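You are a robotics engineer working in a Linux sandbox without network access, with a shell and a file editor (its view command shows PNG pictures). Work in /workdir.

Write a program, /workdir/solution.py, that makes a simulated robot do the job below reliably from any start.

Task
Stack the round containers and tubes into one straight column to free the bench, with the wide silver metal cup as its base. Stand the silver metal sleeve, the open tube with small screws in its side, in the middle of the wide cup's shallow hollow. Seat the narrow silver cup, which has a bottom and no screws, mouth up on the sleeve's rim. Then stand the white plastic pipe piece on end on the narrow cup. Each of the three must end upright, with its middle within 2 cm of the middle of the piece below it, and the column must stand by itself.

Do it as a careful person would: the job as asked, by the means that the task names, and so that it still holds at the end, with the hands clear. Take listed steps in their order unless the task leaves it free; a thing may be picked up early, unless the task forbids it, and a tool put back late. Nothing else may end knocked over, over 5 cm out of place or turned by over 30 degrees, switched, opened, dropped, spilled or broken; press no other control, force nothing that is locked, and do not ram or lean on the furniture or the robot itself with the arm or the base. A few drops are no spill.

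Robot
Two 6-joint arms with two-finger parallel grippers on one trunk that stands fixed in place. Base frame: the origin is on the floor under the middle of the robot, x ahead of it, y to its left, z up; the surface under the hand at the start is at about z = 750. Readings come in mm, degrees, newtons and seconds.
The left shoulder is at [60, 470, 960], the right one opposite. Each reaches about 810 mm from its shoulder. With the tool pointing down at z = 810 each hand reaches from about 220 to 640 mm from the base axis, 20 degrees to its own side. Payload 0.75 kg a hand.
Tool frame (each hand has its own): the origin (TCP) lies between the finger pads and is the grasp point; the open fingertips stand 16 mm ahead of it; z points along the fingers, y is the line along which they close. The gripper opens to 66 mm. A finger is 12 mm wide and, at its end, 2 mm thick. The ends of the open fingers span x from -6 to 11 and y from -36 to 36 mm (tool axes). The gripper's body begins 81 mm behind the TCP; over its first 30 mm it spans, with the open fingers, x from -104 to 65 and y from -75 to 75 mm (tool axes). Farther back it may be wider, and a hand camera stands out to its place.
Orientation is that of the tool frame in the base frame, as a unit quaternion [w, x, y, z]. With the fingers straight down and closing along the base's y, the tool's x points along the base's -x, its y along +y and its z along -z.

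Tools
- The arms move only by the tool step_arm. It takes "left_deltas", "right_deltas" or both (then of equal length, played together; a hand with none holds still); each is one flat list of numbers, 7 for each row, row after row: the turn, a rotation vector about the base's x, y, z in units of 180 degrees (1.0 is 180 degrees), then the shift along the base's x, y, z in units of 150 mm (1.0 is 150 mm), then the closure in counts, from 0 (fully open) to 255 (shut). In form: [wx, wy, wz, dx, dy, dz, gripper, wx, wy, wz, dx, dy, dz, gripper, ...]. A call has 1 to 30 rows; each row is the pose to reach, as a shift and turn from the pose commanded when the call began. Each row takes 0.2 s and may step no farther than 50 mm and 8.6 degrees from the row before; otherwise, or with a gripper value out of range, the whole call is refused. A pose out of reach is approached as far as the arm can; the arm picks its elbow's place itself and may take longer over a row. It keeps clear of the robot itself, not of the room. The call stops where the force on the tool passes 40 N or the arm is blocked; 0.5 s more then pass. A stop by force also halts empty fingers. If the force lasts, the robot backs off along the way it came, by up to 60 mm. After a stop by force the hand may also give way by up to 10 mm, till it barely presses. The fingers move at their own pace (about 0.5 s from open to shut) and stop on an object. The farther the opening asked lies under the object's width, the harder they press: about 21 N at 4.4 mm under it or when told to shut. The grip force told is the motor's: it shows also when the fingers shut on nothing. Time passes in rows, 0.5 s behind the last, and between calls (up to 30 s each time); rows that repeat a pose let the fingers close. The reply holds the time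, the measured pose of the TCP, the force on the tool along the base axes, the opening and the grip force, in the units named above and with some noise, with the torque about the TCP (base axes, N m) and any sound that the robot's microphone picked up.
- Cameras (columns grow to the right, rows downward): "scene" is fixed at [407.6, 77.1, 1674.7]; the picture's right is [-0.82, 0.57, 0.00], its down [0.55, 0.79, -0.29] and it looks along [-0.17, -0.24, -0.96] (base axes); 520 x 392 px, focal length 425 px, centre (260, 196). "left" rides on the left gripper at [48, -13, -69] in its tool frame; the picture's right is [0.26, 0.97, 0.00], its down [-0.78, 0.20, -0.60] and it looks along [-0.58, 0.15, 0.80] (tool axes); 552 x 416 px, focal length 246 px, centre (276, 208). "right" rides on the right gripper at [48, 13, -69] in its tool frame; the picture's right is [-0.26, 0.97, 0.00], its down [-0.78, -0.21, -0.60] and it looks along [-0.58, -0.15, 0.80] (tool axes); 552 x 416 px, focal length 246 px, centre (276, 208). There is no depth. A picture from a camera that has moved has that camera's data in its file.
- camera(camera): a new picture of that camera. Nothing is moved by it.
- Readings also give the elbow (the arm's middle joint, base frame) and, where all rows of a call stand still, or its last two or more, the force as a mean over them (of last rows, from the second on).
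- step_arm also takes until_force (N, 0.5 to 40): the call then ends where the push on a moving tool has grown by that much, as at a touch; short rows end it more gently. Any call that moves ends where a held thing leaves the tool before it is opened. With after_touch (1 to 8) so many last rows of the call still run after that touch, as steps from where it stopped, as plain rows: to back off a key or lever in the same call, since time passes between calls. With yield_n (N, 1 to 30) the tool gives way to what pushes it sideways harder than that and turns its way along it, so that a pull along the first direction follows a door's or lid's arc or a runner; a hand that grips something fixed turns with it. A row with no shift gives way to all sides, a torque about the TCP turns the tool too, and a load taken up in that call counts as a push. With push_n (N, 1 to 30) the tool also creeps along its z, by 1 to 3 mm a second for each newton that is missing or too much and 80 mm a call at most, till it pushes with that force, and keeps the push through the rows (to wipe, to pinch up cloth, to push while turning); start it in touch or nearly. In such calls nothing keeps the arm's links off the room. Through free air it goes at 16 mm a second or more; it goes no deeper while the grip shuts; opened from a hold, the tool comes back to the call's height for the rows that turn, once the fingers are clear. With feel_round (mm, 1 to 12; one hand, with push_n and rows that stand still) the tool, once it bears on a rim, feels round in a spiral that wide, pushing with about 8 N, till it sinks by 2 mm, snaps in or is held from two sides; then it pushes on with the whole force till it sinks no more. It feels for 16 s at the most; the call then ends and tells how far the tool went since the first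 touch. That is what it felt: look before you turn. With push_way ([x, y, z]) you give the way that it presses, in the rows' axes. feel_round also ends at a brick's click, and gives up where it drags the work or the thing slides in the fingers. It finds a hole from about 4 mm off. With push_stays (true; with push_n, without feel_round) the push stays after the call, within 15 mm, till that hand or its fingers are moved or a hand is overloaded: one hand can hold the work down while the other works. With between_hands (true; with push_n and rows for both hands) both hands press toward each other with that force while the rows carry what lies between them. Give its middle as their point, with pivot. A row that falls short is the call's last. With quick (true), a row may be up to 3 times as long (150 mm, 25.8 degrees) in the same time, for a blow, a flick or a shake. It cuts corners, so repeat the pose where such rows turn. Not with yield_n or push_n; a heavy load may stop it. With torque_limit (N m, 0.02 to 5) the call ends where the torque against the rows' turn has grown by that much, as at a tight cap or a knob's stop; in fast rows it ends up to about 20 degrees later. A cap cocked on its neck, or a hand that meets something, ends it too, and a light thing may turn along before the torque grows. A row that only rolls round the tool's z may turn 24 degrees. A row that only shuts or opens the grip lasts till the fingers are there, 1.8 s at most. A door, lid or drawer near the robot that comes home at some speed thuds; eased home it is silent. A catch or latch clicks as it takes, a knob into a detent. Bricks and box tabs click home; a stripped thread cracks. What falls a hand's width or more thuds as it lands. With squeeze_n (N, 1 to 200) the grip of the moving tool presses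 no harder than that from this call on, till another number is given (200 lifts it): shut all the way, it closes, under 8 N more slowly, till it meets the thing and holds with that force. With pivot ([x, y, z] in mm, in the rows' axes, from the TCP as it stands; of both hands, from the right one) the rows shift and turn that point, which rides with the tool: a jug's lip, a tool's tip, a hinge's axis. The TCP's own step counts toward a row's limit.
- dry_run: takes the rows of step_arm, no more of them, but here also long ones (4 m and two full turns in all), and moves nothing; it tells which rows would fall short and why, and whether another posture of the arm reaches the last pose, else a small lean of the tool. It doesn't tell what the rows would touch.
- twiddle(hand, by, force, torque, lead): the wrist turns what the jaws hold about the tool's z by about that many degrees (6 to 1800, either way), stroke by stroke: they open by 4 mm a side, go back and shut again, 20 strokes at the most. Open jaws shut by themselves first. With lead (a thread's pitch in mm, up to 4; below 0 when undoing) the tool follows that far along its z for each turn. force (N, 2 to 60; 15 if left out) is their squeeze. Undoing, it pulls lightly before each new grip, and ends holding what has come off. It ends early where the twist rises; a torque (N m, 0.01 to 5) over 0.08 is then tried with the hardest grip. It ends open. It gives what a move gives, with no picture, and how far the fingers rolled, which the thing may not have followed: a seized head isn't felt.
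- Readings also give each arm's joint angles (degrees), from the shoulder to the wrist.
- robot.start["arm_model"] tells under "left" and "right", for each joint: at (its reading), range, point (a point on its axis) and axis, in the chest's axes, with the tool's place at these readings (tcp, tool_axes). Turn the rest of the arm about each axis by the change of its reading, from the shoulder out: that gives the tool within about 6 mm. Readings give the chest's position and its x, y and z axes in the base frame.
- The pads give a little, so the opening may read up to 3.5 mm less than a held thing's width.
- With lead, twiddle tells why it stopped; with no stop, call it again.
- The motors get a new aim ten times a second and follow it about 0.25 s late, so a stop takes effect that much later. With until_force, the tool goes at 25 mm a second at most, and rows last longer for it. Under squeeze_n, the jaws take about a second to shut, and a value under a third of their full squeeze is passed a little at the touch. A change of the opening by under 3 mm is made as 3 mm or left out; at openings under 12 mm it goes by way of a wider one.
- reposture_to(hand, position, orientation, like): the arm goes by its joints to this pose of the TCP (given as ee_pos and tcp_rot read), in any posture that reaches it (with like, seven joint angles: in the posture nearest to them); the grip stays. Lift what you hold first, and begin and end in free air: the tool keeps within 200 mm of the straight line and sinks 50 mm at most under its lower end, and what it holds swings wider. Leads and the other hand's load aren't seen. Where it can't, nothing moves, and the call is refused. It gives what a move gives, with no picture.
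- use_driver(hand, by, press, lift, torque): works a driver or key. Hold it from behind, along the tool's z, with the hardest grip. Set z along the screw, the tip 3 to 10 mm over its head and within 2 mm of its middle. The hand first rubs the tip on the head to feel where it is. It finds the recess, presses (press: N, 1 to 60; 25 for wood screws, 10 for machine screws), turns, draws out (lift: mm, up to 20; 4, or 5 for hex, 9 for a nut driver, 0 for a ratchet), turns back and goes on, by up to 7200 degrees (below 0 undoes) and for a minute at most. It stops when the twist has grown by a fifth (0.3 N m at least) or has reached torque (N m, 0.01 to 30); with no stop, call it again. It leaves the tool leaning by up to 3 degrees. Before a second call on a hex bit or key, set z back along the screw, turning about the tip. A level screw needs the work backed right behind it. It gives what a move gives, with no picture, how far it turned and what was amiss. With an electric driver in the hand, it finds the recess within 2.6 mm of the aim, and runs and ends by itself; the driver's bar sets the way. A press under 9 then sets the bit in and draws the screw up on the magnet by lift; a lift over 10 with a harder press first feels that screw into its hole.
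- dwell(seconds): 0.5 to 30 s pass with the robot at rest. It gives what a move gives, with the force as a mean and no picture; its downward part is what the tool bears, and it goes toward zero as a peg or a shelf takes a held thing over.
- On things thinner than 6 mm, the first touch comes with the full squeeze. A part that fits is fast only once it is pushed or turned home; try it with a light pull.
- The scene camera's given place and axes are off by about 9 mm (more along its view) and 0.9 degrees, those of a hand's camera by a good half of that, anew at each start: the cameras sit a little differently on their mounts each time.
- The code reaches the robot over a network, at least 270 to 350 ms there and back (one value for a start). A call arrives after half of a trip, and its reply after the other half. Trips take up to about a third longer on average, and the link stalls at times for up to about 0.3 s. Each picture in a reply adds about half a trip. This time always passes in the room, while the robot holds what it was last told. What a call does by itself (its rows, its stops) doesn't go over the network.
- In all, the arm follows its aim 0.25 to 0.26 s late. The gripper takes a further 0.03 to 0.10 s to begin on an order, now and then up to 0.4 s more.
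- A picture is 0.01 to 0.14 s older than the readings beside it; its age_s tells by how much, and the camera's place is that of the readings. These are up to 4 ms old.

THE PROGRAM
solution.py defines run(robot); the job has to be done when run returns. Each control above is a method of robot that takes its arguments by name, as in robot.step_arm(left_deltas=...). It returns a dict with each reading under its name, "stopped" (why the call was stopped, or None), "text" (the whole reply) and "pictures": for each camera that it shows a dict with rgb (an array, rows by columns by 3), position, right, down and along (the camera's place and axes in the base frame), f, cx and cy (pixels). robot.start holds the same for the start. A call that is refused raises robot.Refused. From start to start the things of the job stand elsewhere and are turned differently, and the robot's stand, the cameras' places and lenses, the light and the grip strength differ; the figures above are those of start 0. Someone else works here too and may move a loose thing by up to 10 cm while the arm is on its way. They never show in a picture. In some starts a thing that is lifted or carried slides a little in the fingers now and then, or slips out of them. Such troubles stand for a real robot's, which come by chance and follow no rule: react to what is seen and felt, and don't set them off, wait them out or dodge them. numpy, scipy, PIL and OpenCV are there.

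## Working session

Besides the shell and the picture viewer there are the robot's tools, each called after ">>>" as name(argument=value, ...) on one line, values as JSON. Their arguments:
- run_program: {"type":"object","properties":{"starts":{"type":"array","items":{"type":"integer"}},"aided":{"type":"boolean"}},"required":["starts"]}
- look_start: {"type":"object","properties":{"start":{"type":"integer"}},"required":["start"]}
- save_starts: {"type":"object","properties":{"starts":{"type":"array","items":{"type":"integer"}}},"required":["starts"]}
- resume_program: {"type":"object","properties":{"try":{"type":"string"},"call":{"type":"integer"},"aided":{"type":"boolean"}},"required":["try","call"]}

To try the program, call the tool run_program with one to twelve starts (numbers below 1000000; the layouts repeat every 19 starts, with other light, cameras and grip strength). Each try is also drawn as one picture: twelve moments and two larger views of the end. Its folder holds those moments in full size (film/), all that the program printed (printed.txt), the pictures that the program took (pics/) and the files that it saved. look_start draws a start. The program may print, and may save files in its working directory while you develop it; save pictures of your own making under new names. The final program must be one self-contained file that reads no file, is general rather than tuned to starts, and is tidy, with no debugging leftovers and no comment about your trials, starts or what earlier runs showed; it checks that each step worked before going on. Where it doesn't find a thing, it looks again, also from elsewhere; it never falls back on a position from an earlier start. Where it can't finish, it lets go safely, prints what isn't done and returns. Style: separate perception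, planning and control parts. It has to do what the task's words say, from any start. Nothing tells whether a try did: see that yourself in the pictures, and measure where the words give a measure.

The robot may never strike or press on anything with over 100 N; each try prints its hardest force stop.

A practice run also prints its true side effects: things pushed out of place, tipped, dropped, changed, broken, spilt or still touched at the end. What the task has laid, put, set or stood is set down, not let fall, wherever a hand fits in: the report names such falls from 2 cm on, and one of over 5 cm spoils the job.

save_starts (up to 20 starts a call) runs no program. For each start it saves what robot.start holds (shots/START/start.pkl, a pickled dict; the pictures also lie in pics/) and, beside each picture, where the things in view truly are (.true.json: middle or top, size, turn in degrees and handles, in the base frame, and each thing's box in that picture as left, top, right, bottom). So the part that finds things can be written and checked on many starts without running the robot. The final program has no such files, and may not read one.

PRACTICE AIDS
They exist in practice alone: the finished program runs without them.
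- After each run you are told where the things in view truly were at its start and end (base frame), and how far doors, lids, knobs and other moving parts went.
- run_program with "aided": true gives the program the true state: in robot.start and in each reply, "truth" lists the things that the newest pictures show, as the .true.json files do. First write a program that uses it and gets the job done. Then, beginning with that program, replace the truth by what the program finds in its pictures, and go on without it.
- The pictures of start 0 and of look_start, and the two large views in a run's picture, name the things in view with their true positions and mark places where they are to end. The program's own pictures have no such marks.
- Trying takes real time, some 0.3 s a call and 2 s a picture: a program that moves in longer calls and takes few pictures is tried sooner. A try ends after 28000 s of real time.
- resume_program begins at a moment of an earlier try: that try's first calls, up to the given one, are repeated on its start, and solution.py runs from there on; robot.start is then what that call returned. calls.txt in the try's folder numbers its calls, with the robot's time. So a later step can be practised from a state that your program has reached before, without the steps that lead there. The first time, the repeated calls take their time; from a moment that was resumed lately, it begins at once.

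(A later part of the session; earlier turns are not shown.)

```bash
cd /workdir; ls; wc -l src/*.py; cat src/a_base.py
```

```text
__pycache__
dev
pics
runs
shots
solution.py
src
start0
  163 src/a_base.py
  429 src/b_percept.py
  278 src/c_estimate.py
  217 src/d_plan.py
  129 src/e_arm.py
  318 src/f_job.py
 1534 total
"""Stack the sleeve, the narrow cup and the pipe piece on the wide cup.

The file has four parts: perception (what a picture shows), estimation (where the
pieces and the hands really are), planning (which hand takes a piece, and how) and
control (moving the arms and doing the job).  Lengths are in mm, angles in radians.
"""
from dataclasses import dataclass, replace
from itertools import islice, product

import cv2
import numpy as np
from scipy.spatial.transform import Rotation

UP = np.array([0.0, 0.0, 1.0])
DEG = np.pi / 180
BENCH_Z = 750.0
BENCH_AREA = ((140.0, 640.0), (-460.0, 380.0))  # x and y range searched for the pieces
OPEN_WIDTH = 66.0
HANDS = ("left", "right")


class Trouble(Exception):
    """A step did not work."""


# ======================================================================================
# Geometry
# ======================================================================================

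def unit(v):
    return v / np.linalg.norm(v, axis=-1, keepdims=True)


def turn(rotvec):
    return cv2.Rodrigues(np.asarray(rotvec, float))[0]


def turn_between(start, end):
    """The rotation vector that takes orientation `start` to `end`."""
    return Rotation.from_matrix(end @ start.T).as_rotvec()


def angle_between(a, b):
    return float(np.arctan2(np.linalg.norm(np.cross(a, b)), a @ b))


def apart(a, b):
    """The distance between two points, seen from above."""
    return float(np.linalg.norm((a - b)[:2]))


def forward(heading):
    return np.array([np.cos(heading), np.sin(heading), 0.0])


def heading_of(direction):
    return float(np.arctan2(direction[1], direction[0]))


def across(axis):
    """Two unit vectors square to `axis` and to each other."""
    first = unit(np.cross([0.0, 1.0, 0.0] if abs(axis[2]) > 0.7 else UP, axis))
    return first, np.cross(axis, first)


def orthonormal(columns):
    u, _, vt = np.linalg.svd(np.array(columns, float).T)
    return u @ vt


@dataclass(frozen=True)
class Pose:
    R: np.ndarray
    p: np.ndarray

    def __matmul__(self, other):
        return Pose(self.R @ other.R, self.apply(other.p))

    def apply(self, points):
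        return points @ self.R.T + self.p

    def inverse(self):
        return Pose(self.R.T, -self.R.T @ self.p)

    def shifted(self, shift):
        return Pose(self.R, self.p + shift)

    def toward(self, other, share):
        return Pose(turn(share * turn_between(self.R, other.R)) @ self.R,
                    self.p + share * (other.p - self.p))


@dataclass(frozen=True)
class Shape:
    """A round piece.  `rings` are its visible circles as (radius, depth under the top, place)."""
    name: str
    height: float
    radius: float
    bore: float
    floor: float  # depth of the hollow; the whole height for an open tube
    rings: tuple


WIDE_CUP = Shape("wide cup", 66.0, 45.5, 39.2, 30.0,
                 ((39.2, 0.0, "mouth"), (42.4, -2.0, "rim"), (45.5, 0.0, "rim"), (45.5, 65.0, "foot")))
SLEEVE = Shape("sleeve", 62.0, 28.0, 22.9, 62.0,
               ((22.9, 0.5, "mouth"), (28.0, 0.5, "rim"), (22.9, 61.0, "inside"), (28.0, 61.0, "foot")))
NARROW_CUP = Shape("narrow cup", 52.0, 31.0, 25.8, 46.0,
                   ((25.8, -0.4, "mouth"), (28.4, -2.2, "rim"), (31.0, -0.4, "rim"), (31.0, 51.0, "foot")))
PIPE = Shape("pipe piece", 75.0, 25.0, 21.9, 75.0,
             ((21.9, 0.0, "mouth"), (25.0, 0.0, "rim"), (21.9, 74.0, "inside"), (25.0, 74.0, "foot")))
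SCREW_DEPTH, SCREW_REACH = 22.0, 43.0  # of the sleeve's two opposite screws, from its top and axis

COLUMN = (WIDE_CUP, SLEEVE, NARROW_CUP, PIPE)
BELOW = dict(zip(COLUMN[1:], COLUMN))


def sinks(shape):
    """How far the piece goes into the one below it: to the floor where it fits the hollow."""
    return BELOW[shape].floor if shape.radius < BELOW[shape].bore else 0.0


def column_level(shape):
    """The height of the piece's top over the bench, once it is in the column."""
    return shape.height + (column_level(BELOW[shape]) - sinks(shape) if shape in BELOW else 0.0)


@dataclass(frozen=True)
class Piece:
    """A shape at a place: `top` is the middle of its mouth, `axis` points out of the mouth."""
    shape: Shape
    top: np.ndarray
    axis: np.ndarray

    @property
    def foot(self):
        return self.top - self.shape.height * self.axis

    @property
    def middle(self):
        return self.top - self.shape.height / 2 * self.axis

    @property
    def flipped(self):
        return Piece(self.shape, self.foot, -self.axis)

    def moved(self, pose):
        return Piece(self.shape, pose.apply(self.top), pose.R @ self.axis)

    def hides(self, points, eye):
        """Which of `points` this piece, taken as solid, hides from `eye`."""
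        samples = points[:, None] + np.geomspace(0.01, 1.0, 40)[:, None] * (eye - points)[:, None]
        return (self.distance(samples) < 1.0).any(axis=1)

    def distance(self, points):
        """Distance of `points` from the solid piece; negative inside it."""
        offset = points - self.middle
        along = offset @ self.axis
        radial = np.sqrt(np.maximum((offset ** 2).sum(-1) - along ** 2, 0)) - self.shape.radius
        axial = np.abs(along) - self.shape.height / 2
        return np.hypot(np.maximum(radial, 0), np.maximum(axial, 0)) + np.minimum(np.maximum(radial, axial), 0)
```

```bash
cd /workdir; cat src/b_percept.py
```

```text
# ======================================================================================
# Perception
# ======================================================================================

TIP_Z, TIP_X, TIP_THICKNESS = 16.0, (-1.2, 8.7), 1.8  # a fingertip, in tool axes
FINGER_FRONT = np.array([0.207, 0.427, -1.0])  # how its outline runs back from there
FINGER_BACK = np.array([-0.351, 0.097, -1.0])


class Picture:
    """A camera picture with its edge fields and the pose (right, down, along) it was taken from."""

    def __init__(self, shot, pose):
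        self.pose = pose
        self.f = shot["f"]
        self.centre = np.array([shot["cx"], shot["cy"]]) - 0.5
        self.rgb = shot["rgb"].astype(np.float32) + 1
        self.size = np.array(self.rgb.shape[1::-1])
        grey = self.rgb.mean(axis=2)
        self.grey = np.sqrt(grey / np.percentile(grey, 80)).astype(np.float32)
        self.slope, self.grain = edge_slope(self.grey, 0.7)
        self.direction = edge_direction(self.slope, self.grain)
        self.soft_direction = edge_direction(*edge_slope(self.grey, 1.3))
        self.blocked = np.zeros(grey.shape, np.uint8)

    def local(self, points):
        return (points - self.pose.p) @ self.pose.R

    def project(self, points):
        local = self.local(points)
        return local[..., :2] / np.maximum(local[..., 2:], 1.0) * self.f + self.centre

    def project_edge(self, points, tangents):
        """Pixels of edge points, and the edge's normals there."""
        pixels = self.project(points)
        run = unit(self.project(points + 0.1 * tangents) - pixels + 1e-12)
        return pixels, np.stack([-run[:, 1], run[:, 0]], axis=1)

    def normal_rates(self, points, normals):
        """How far each point moves along its normal, in pixels, for each mm that it is shifted."""
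        local = self.local(points)
        depth = np.maximum(local[:, 2:], 1.0)
        rates = np.hstack([normals, -(normals * local[:, :2]).sum(1, keepdims=True) / depth])
        return (rates * self.f / depth) @ self.pose.R.T

    def shows(self, pixels):
        inside = ((pixels > 3) & (pixels < self.size - 4)).all(axis=-1)
        return inside & (lookup(self.blocked, pixels) == 0)

    def block_fingers(self, tool, width):
        for side in (-1, 1):
            front, back = finger_corners(width, side)
            outline = np.array([front + 55 * FINGER_FRONT * [1, side, 1], front, front - [0, side * TIP_THICKNESS, 0],
                                back, back + 70 * FINGER_BACK * [1, side, 1], [0, side * 150, -50]])
            corners = np.clip(self.project(tool.apply(outline)), -5000, 5000)
            cv2.fillPoly(self.blocked, [np.round(corners).astype(np.int32)], 1)
        self.blocked = cv2.dilate(self.blocked, np.ones((7, 7), np.uint8))

    def nearest_edges(self, pixels, normals, rising, reach):
        """Offset along each normal to the best edge within `reach`, and how clear that edge is (0 to 1)."""
        steps = np.arange(-reach - 0.25, reach + 0.3, 0.25)
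        slopes = (sample(self.slope, pixels[:, None] + steps[:, None] * normals[:, None]) * normals[:, None]).sum(-1)
        slopes = np.where(rising[:, None], slopes, np.abs(slopes))
        before, middle, after = slopes[:, :-2], slopes[:, 1:-1], slopes[:, 2:]
        clarity = np.where((middle > before) & (middle >= after) & (middle > 0),
                           middle ** 2 / (middle ** 2 + self.grain ** 2), 0)
        best = (clarity * np.exp(-0.25 * (steps[1:-1] / reach) ** 2)).argmax(axis=1)
        a, b, c, clear = (v[np.arange(len(pixels)), best] for v in (before, middle, after, clarity))
        vertex = np.clip(0.5 * (c - a) / np.maximum(2 * b - a - c, 1e-9), -0.5, 0.5)
        return steps[best + 1] + 0.25 * vertex, clear


def sample(image, pixels):
    grid = np.clip(pixels, -10, 2000).astype(np.float32).reshape(pixels.shape[0], -1, 2)
    values = cv2.remap(image, grid, None, cv2.INTER_CUBIC, borderMode=cv2.BORDER_REPLICATE)
    return values.reshape(pixels.shape[:-1] + image.shape[2:])


def lookup(image, pixels):
    columns = np.clip(pixels[..., 0] + 0.5, 0, image.shape[1] - 1).astype(int)
    rows = np.clip(pixels[..., 1] + 0.5, 0, image.shape[0] - 1).astype(int)
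    return image[rows, columns]


def edge_slope(grey, blur):
    """The brightness gradient, and the size under which it is mostly grain."""
    smooth = cv2.GaussianBlur(grey, (0, 0), blur)
    slope = np.dstack(np.gradient(smooth)[::-1]).astype(np.float32)
    return slope, 2.0 * float(np.median(np.linalg.norm(slope, axis=2))) + 0.004 / blur


def edge_direction(slope, grain):
    return slope / np.sqrt((slope ** 2).sum(-1, keepdims=True) + grain ** 2)


def agreement(directions, normals, rising):
    """1 where a clear edge runs as expected, about 0 on plain or cluttered ground."""
    along = (directions * normals).sum(-1)
    return np.where(rising, along * np.abs(along), 2 * along ** 2 - (directions ** 2).sum(-1))


# ---- the camera's place on its hand, from the fingertips that it sees ----

def finger_corners(width, side):
    return (np.array([TIP_X[1], side * (width / 2 + TIP_THICKNESS), TIP_Z]),
            np.array([TIP_X[0], side * width / 2, TIP_Z]))


def finger_outline(width):
    """Points and tangents along both fingertips, in tool axes; the normals point off the fingers."""
    points, tangents = [], []
    for side in (-1, 1):
        front, back = finger_corners(width, side)
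        for start, run, lengths, sense in ((front, FINGER_FRONT * [1, side, 1], np.linspace(2, 22, 16), -side),
                                           (back, np.array([1.0, 0, 0]), np.linspace(1.5, 8.4, 12), -side),
                                           (back, FINGER_BACK * [1, side, 1], np.linspace(2, 26, 16), side)):
            points.append(start + lengths[:, None] * run)
            tangents.append(np.tile(sense * run, (len(lengths), 1)))
    return np.vstack(points), np.vstack(tangents)


def fit_mount(shot, mount, width):
    """The camera's pose in tool axes, starting from `mount`, and how well the fingertips match it."""
    picture = Picture(shot, mount)
    points, tangents = finger_outline(width)
    rising = np.ones(len(points), bool)
    _, normals = picture.project_edge(points, tangents)
    grid = np.meshgrid(np.arange(-14, 14.1), np.arange(-14, 14.1), np.arange(-28, 28.1, 2))
    shifts = np.stack(grid, -1).reshape(-1, 3) @ mount.R.T
    slopes = lookup(edge_slope(picture.grey, 2.5)[0], picture.project(points - shifts[:, None]))
    picture.pose = mount.shifted(shifts[np.minimum((slopes * normals).sum(-1), 0.05).sum(1).argmax()])
    for reach in (5.0, 3.0, 2.0, 1.5, 1.5):
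        pixels, normals = picture.project_edge(points, tangents)
        offsets, clarity = picture.nearest_edges(pixels, normals, rising, reach)
        rates = picture.normal_rates(points, normals)
        rates = np.hstack([rates, np.cross(points - picture.pose.p, rates)])
        weights = clarity / (1 + (2 * offsets / reach) ** 2) / 0.6 ** 2
        prior = np.array([1e-3] * 3 + [(0.4 * DEG) ** -2] * 3)
        drift = np.r_[np.zeros(3), turn_between(mount.R, picture.pose.R)]
        step = -np.linalg.solve((rates.T * weights) @ rates + np.diag(prior),
                                rates.T @ (weights * offsets) + prior * drift)
        picture.pose = Pose(turn(step[3:]) @ picture.pose.R, picture.pose.p + step[:3])
    return picture.pose, float(np.mean(clarity * (np.abs(offsets) < 0.7)))


# ---- the pose of a piece whose place is roughly known ----

@dataclass(frozen=True)
class Sighting:
    piece: Piece
    information: np.ndarray  # on (shift of the top, turn of the axis), from this picture alone
    mouth: float             # how well the mouth's edge matches, up to 1
    body: float              # how well the other edges match, up to 1
    seen: float              # the share of the mouth that is in view

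    @property
    def score(self):
        share = min(self.seen, 0.25) * 2
        return share * self.mouth + (1 - share) * self.body

    def noise(self, picture):
        """Covariance of the errors of the top's place and of the lean about x and y."""
        view = self.piece.top - picture.pose.p
        noise = np.linalg.inv(self.information[:5, :5] + np.diag([1e-3] * 3 + [1.0] * 2))
        noise[:3, :3] += (0.15 ** 2 + view @ view * (0.25 / picture.f) ** 2) * np.eye(3) + 0.006 ** 2 * np.outer(view, view)
        noise[3:, 3:] += (0.4 * DEG) ** 2 * np.eye(2)
        return noise


def visible_edges(picture, piece, others=()):
    """Points, tangents and places of the piece's edges that the picture can show."""
    shape, eye = piece.shape, picture.pose.p - piece.top
    u, v = across(piece.axis)
    height, beside = eye @ piece.axis, np.array([eye @ u, eye @ v])
    angles = np.linspace(0, 2 * np.pi, 72, endpoint=False)
    circle = np.stack([np.cos(angles), np.sin(angles)], axis=1)
    points, tangents, places = [], [], []
    for radius, depth, place in shape.rings:
        near_side = circle @ beside > 1.1 * radius
        if place == "foot":
            shown = near_side | (height < -depth - 3)
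        elif place == "inside":
            exit_point = radius * circle + depth / max(height + depth, 1.0) * (beside - radius * circle)
            shown = (np.linalg.norm(exit_point, axis=1) < shape.bore - 2) & (height > 0) | (height < -depth - 3)
        else:
            shown = (height > 3) | (near_side & (radius >= shape.radius))
        points.append(radius * circle[shown] @ [u, v] - depth * piece.axis)
        tangents.append(circle[shown] @ [v, -u])
        faint = (place == "mouth") & (circle[shown] @ beside < -0.8 * height)  # far side, seen at a slant
        places += np.where(faint, "lip", place).tolist()
    if np.linalg.norm(beside) > max(1.5 * shape.radius, 0.2 * abs(height)):
        depths = np.linspace(6, shape.height - 4, 14 if height > np.linalg.norm(beside) else 28)[:, None]
        for side in (-1, 1):
            angle = np.arctan2(beside[1], beside[0]) + side * np.arccos(shape.radius / np.linalg.norm(beside))
            points.append(shape.radius * (np.cos(angle) * u + np.sin(angle) * v) - depths * piece.axis)
            tangents.append(np.tile(piece.axis, (len(depths), 1)))
            places += ["side"] * len(depths)
    points = piece.top + np.vstack(points)
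    shown = picture.shows(picture.project(points)) & (picture.local(points)[:, 2] > 15)
    for other in others:
        shown &= ~other.hides(points, picture.pose.p)
    return points[shown], np.vstack(tangents)[shown], np.array(places, str)[shown]


def align_piece(picture, piece, others, slack):
    """Shift the piece by up to `slack` across and along the view to where its edges match best."""
    points, tangents, places = visible_edges(picture, piece, others)
    if len(points) < 20:
        return piece
    pixels, normals = picture.project_edge(points, tangents)
    local, middle = picture.local(piece.top), picture.project(piece.top)
    scale = picture.f / max(local[2], 30.0)
    reach = min(slack * scale, 45.0)
    steps = np.linspace(-reach, reach, 2 * int(np.ceil(reach / 1.4)) + 1)
    shifts = np.stack(np.meshgrid(steps, steps), -1).reshape(-1, 2)
    zoom = min(slack, 15.0) / np.linalg.norm(local)
    rising = places == "mouth"
    best = (-np.inf, None, None)
    for factor in 1 + np.linspace(-zoom, zoom, 2 * int(zoom * piece.shape.radius * scale / 1.2 + 0.5) + 3):
        moved = (middle + factor * (pixels - middle)) + shifts[:, None]
        scores = agreement(lookup(picture.soft_direction, moved), normals, rising) @ np.where(rising, 1.0, 0.5)
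        if scores.max() > best[0]:
            best = (scores.max(), shifts[scores.argmax()], factor)
    _, shift, factor = best
    return replace(piece, top=picture.pose.apply((local + np.r_[shift * local[2] / picture.f, 0]) / factor))


def fit_piece(picture, guess, others=(), slack=6.0, lean=3 * DEG):
    """Fit the piece's edges near `guess`, whose place is good to `slack` and whose axis to `lean`."""
    piece = align_piece(picture, guess, others, slack)
    prior = np.array([slack ** -2] * 3 + [lean ** -2] * 3)
    for reach in (3.0, 2.5, 2.0, 1.5, 1.25, 1.25):
        points, tangents, places = visible_edges(picture, piece, others)
        if len(points) < 20:
            return None
        pixels, normals = picture.project_edge(points, tangents)
        mouth = places == "mouth"
        offsets, clarity = picture.nearest_edges(pixels, normals, mouth, reach)
        rates = picture.normal_rates(points, normals)
        rates = np.hstack([rates, np.cross(points - piece.top, rates)])
        weights = np.where(mouth, 1.0, 0.5) * clarity / (1 + (2.5 * offsets / reach) ** 2)
        information = (rates.T * weights) @ rates
        drift = np.r_[piece.top - guess.top, np.cross(guess.axis, piece.axis)]
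        step = np.linalg.solve(information + np.diag(prior), rates.T @ (weights * offsets) - prior * drift)
        piece = Piece(piece.shape, piece.top + step[:3], turn(step[3:]) @ piece.axis)
    match = agreement(sample(picture.direction, pixels + offsets[:, None] * normals), normals, mouth)
    match = np.maximum(match, 0) * (clarity > 0) * np.exp(-(offsets / 1.1) ** 4)
    return Sighting(piece, information, float(match[mouth].sum() / max(mouth.sum(), 1)),
                    float(match[~mouth].sum() / max((~mouth).sum(), 1)), float(np.isin(places, ("mouth", "lip")).sum() / 72))


def match_shifts(picture, piece, shifts, stride=1):
    """How well the piece's edges match, on average, when it is moved by each of the shifts."""
    points, tangents, places = (part[::stride] for part in visible_edges(picture, piece))
    if len(points) < 26:
        return np.zeros(len(shifts))
    _, normals = picture.project_edge(points, tangents)
    directions = lookup(picture.soft_direction, picture.project(points + shifts[:, None]))
    weights = np.where(np.isin(places, ("mouth", "side")), 1.0, 0.5)
    return agreement(directions, normals, places == "mouth") @ weights / weights.sum()


def fit_held(picture, piece, tool):
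    """Fit a piece that may have slid between the fingers of `tool`, or pivoted about the line between them."""
    grid = np.stack(np.meshgrid(np.arange(-9, 9.1, 0.75), np.arange(-6, 20.1, 0.75)), -1).reshape(-1, 2)
    slides, options = grid @ [np.cross(tool.R[:, 1], piece.axis), -piece.axis], []
    for pivot in np.arange(-24, 25, 2):
        rotation = turn(pivot * DEG * tool.R[:, 1])
        turned = piece.moved(Pose(rotation, tool.p - rotation @ tool.p))
        scores = match_shifts(picture, turned, slides) - 0.002 * (np.linalg.norm(grid, axis=1) + abs(pivot))
        options.append((scores.max(), replace(turned, top=turned.top + slides[scores.argmax()])))
    guesses = [piece] + [guess for _, guess in sorted(options, key=lambda option: -option[0])[:4]]
    sightings = [sighting for guess in guesses if (sighting := fit_piece(picture, guess, (), 1.5, 2 * DEG))]
    return max(sightings, default=None,
               key=lambda sighting: sighting.score - 0.02 * min(np.linalg.norm(sighting.piece.foot - piece.foot), 3))


# ---- finding the pieces without knowing where they are ----

def ring_spots(picture, radii, level, count):
    """Places on the plane z = `level` where a ring, dark within, of one of these radii may lie."""
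    cell = 1.5
    xs, ys = (np.arange(low, high, cell) for low, high in BENCH_AREA)
    plane = np.stack(np.meshgrid(xs, ys, [level]), -1)[:, :, 0]
    pixels = picture.project(plane)
    shown = picture.shows(pixels) & (picture.local(plane)[..., 2] > 20)
    slope = edge_slope(sample(picture.grey, pixels), 1.0)[0] * shown[..., None]
    field = edge_direction(slope, 0.02).astype(np.float32)
    votes = np.zeros(shown.shape, np.float32)
    for radius in radii:
        half = int(radius / cell) + 3
        dx, dy = np.meshgrid(*[np.arange(-half, half + 1) * cell] * 2)
        distance = np.hypot(dx, dy) + 1e-6
        ring = np.exp(-0.5 * ((distance - radius) / 1.0) ** 2)
        ring /= ring.sum() * distance
        votes = np.maximum(votes, cv2.filter2D(field[..., 0], -1, ring * dx, borderType=cv2.BORDER_CONSTANT)
                           + cv2.filter2D(field[..., 1], -1, ring * dy, borderType=cv2.BORDER_CONSTANT))
    peaks = (votes >= cv2.dilate(votes, np.ones((21, 21), np.uint8))) & (votes > 0.3)
    return plane[peaks][np.argsort(-votes[peaks])[:count]]


def shades(picture, piece):
    """Log colours of the piece's rim, its inside and its outer wall, against the bench round it."""
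    shape = piece.shape
    u, v = across(piece.axis)
    angles = np.linspace(0, 2 * np.pi, 48, endpoint=False)[:, None]
    circle = np.cos(angles) * u + np.sin(angles) * v

    def colours(points):
        pixels = picture.project(points)
        pixels = pixels[picture.shows(pixels)]
        return np.log(lookup(picture.rgb, pixels)) if len(pixels) else np.full((1, 3), np.nan)

    around = np.vstack([piece.foot + (shape.radius + gap) * circle for gap in (15, 30, 45)])
    bench = colours(around[~piece.hides(around, picture.pose.p)])
    bench = np.median(bench[bench.sum(1) >= np.median(bench.sum(1))], axis=0) if np.isfinite(bench).all() else bench[0]
    rim = colours(piece.top + (shape.bore + shape.radius) / 2 * circle)
    inside = colours(np.vstack([piece.top + share * shape.bore * circle for share in (0.3, 0.55, 0.8)]))
    return rim - bench, inside - bench


def screw_evidence(picture, sleeve, others):
    """For each direction of the screws' line, in steps of 3 degrees, how much the picture speaks for it."""
    angles = np.arange(0, 360, 3) * DEG
    out = (np.stack([np.cos(angles), np.sin(angles)], axis=1) @ across(sleeve.axis))[:, None]
    points = sleeve.top - SCREW_DEPTH * sleeve.axis + np.linspace(sleeve.shape.radius + 4, SCREW_REACH - 1, 8)[:, None] * out
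    flat = points.reshape(-1, 3)
    pixels, normals = picture.project_edge(flat, np.broadcast_to(out, points.shape).reshape(-1, 3))
    shown = picture.shows(pixels)
    for piece in (sleeve, *others):
        shown &= ~piece.hides(flat, picture.pose.p)
    steps = np.linspace(-3, 3, 9)[:, None] * picture.f / np.linalg.norm(sleeve.top - picture.pose.p)
    slopes = (sample(picture.slope, pixels[:, None] + steps * normals[:, None]) * normals[:, None]).sum(-1)
    ridge = np.maximum(np.minimum(slopes.max(axis=1), -slopes.min(axis=1)), 0)
    evidence = ((ridge / (ridge + 2 * picture.grain) - 0.25) * shown).reshape(2, 60, -1)
    return evidence.sum(axis=(0, 2))


def likeness(picture, sighting):
    """How much a fitted piece looks like its kind: by its edges, and by the shades of its rim and inside."""
    rim, inside = shades(picture, sighting.piece)
    bright, dark = np.median(rim.mean(axis=1)), -np.median(inside.mean(axis=1))
    blue = np.median(inside[:, 2] - inside[:, 0])
    if not np.isfinite([bright, dark, blue]).all():
        return sighting.score - 0.2
    white = np.clip((bright - 0.18) / 0.15, -1, 1)
    cup = np.clip((0.8 - dark) / 0.3, -1, 1) / 2 + np.clip((blue - 0.055) / 0.05, -1, 1) / 2
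    cue = {PIPE: white, SLEEVE: min(-white, -cup), NARROW_CUP: min(-white, cup), WIDE_CUP: 0.5}
    return sighting.score + 0.12 * cue[sighting.piece.shape]


def same_spot(picture, piece, other):
    """Whether the mouths of two pieces cover each other in the picture."""
    size = picture.f * max(piece.shape.radius, other.shape.radius) / picture.local(piece.top)[2]
    return np.linalg.norm(picture.project(piece.top) - picture.project(other.top)) < size


def identify(picture, wanted, slack, lean, known=()):
    """Sightings of upright pieces, away from the `known` ones.  `wanted` lists (shape, height of its top)."""
    options = []
    for shape, level in wanted:
        for spot in ring_spots(picture, shape.bore * np.array([0.93, 1.0, 1.07]), level, 6):
            guess = Piece(shape, spot, UP)
            if any(same_spot(picture, guess, other) for other in known):
                continue
            sighting = fit_piece(picture, guess, known, slack, lean)
            if sighting and sighting.seen > 0.55 and sighting.mouth > 0.6 and sighting.score > 0.58:
                misfit = (sighting.piece.top[2] - level) / (slack + 0.02 * np.linalg.norm(spot - picture.pose.p))
                options.append((likeness(picture, sighting) - 0.1 * misfit ** 2, sighting))
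    found = {}
    for merit, sighting in sorted(options, key=lambda option: -option[0]):
        taken = any(same_spot(picture, sighting.piece, other.piece) for other in found.values())
        if merit > 0.6 and not taken and sighting.piece.shape not in found:
            found[sighting.piece.shape] = sighting
    return found


def find_fallen(picture, shape, bench, known=()):
    """Sightings of the piece lying on its side, the best first; either end may be given as its top."""
    cell, options = 45.0, []
    blank = replace(shape, rings=((shape.radius, 0.5, "rim"), (shape.radius, shape.height - 1, "foot")))
    steps = np.arange(-cell / 2, cell / 2, 2.5)
    shifts = np.array(list(product(steps, steps, [0.0])))
    for x, y in product(*(np.arange(low, high, cell) for low, high in BENCH_AREA)):
        middle = np.array([x, y, bench + shape.radius])
        if not (picture.shows(picture.project(middle)) and 60 < picture.local(middle)[2] < 420):
            continue
        for axis in map(forward, np.arange(0, 180, 10) * DEG):
            top = middle + shape.height / 2 * axis
            scores = match_shifts(picture, Piece(blank, top, axis), shifts, stride=3)
            options.append((scores.max(), Piece(shape, top + shifts[scores.argmax()], axis)))
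    guesses = [guess for score, guess in sorted(options, key=lambda option: -option[0])
               if score > 0.25 and all(other.distance(guess.middle) > shape.radius / 2 for other in known)]
    sightings = [fit_fallen(picture, guess, known, 5.0) for guess in guesses[:8]]
    return sorted(filter(None, sightings), key=lambda sighting: -sighting.body)


def fit_fallen(picture, guess, others, slack):
    """Fit a piece whose open end may be either of its ends."""
    sightings = [fit_piece(picture, piece, others, slack, 5 * DEG) for piece in (guess, guess.flipped)]
    return max(filter(None, sightings), key=lambda sighting: sighting.body, default=None)


def end_evidence(picture, piece, others):
    """Positive where the picture shows that the piece's top is at the given end, negative for the other end."""
    if piece.shape is SLEEVE:
        return (screw_evidence(picture, piece, others).max() - screw_evidence(picture, piece.flipped, others).max()) / 2
    for sense, end in ((1, piece), (-1, piece.flipped)):
        if unit(picture.pose.p - end.top) @ end.axis > 0.25:
            sighting = fit_piece(picture, end, others, 2.0, 2 * DEG)
            return sense * 3 * (sighting.mouth - 0.5) if sighting and sighting.seen > 0.6 else 0.0
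    return 0.0


# ---- other things on the bench ----

CLUTTER_CELL, CLUTTER_CORNER, CLUTTER_SIZE = 8.0, np.array([380.0, -560.0]), (56, 140)
CLUTTER_HEIGHT = 190.0  # taken for all of it, since one picture does not tell


def dark_things(picture, bench):
    """The cells of the clutter grid where a picture from above shows something big and much darker than the bench."""
    cells = CLUTTER_CORNER + CLUTTER_CELL * np.moveaxis(np.indices(CLUTTER_SIZE), 0, -1)
    pixels = picture.project(np.dstack([cells, np.full(CLUTTER_SIZE, bench + 0.7 * CLUTTER_HEIGHT)]))
    shade, shown = lookup(cv2.GaussianBlur(picture.grey, (0, 0), 2.5), pixels), picture.shows(pixels)
    dark = shown & (shade < 0.72 * np.percentile(shade[shown], 80))
    return cv2.morphologyEx(dark.astype(np.uint8), cv2.MORPH_OPEN, cv2.getStructuringElement(cv2.MORPH_ELLIPSE, (7, 7))) > 0
```

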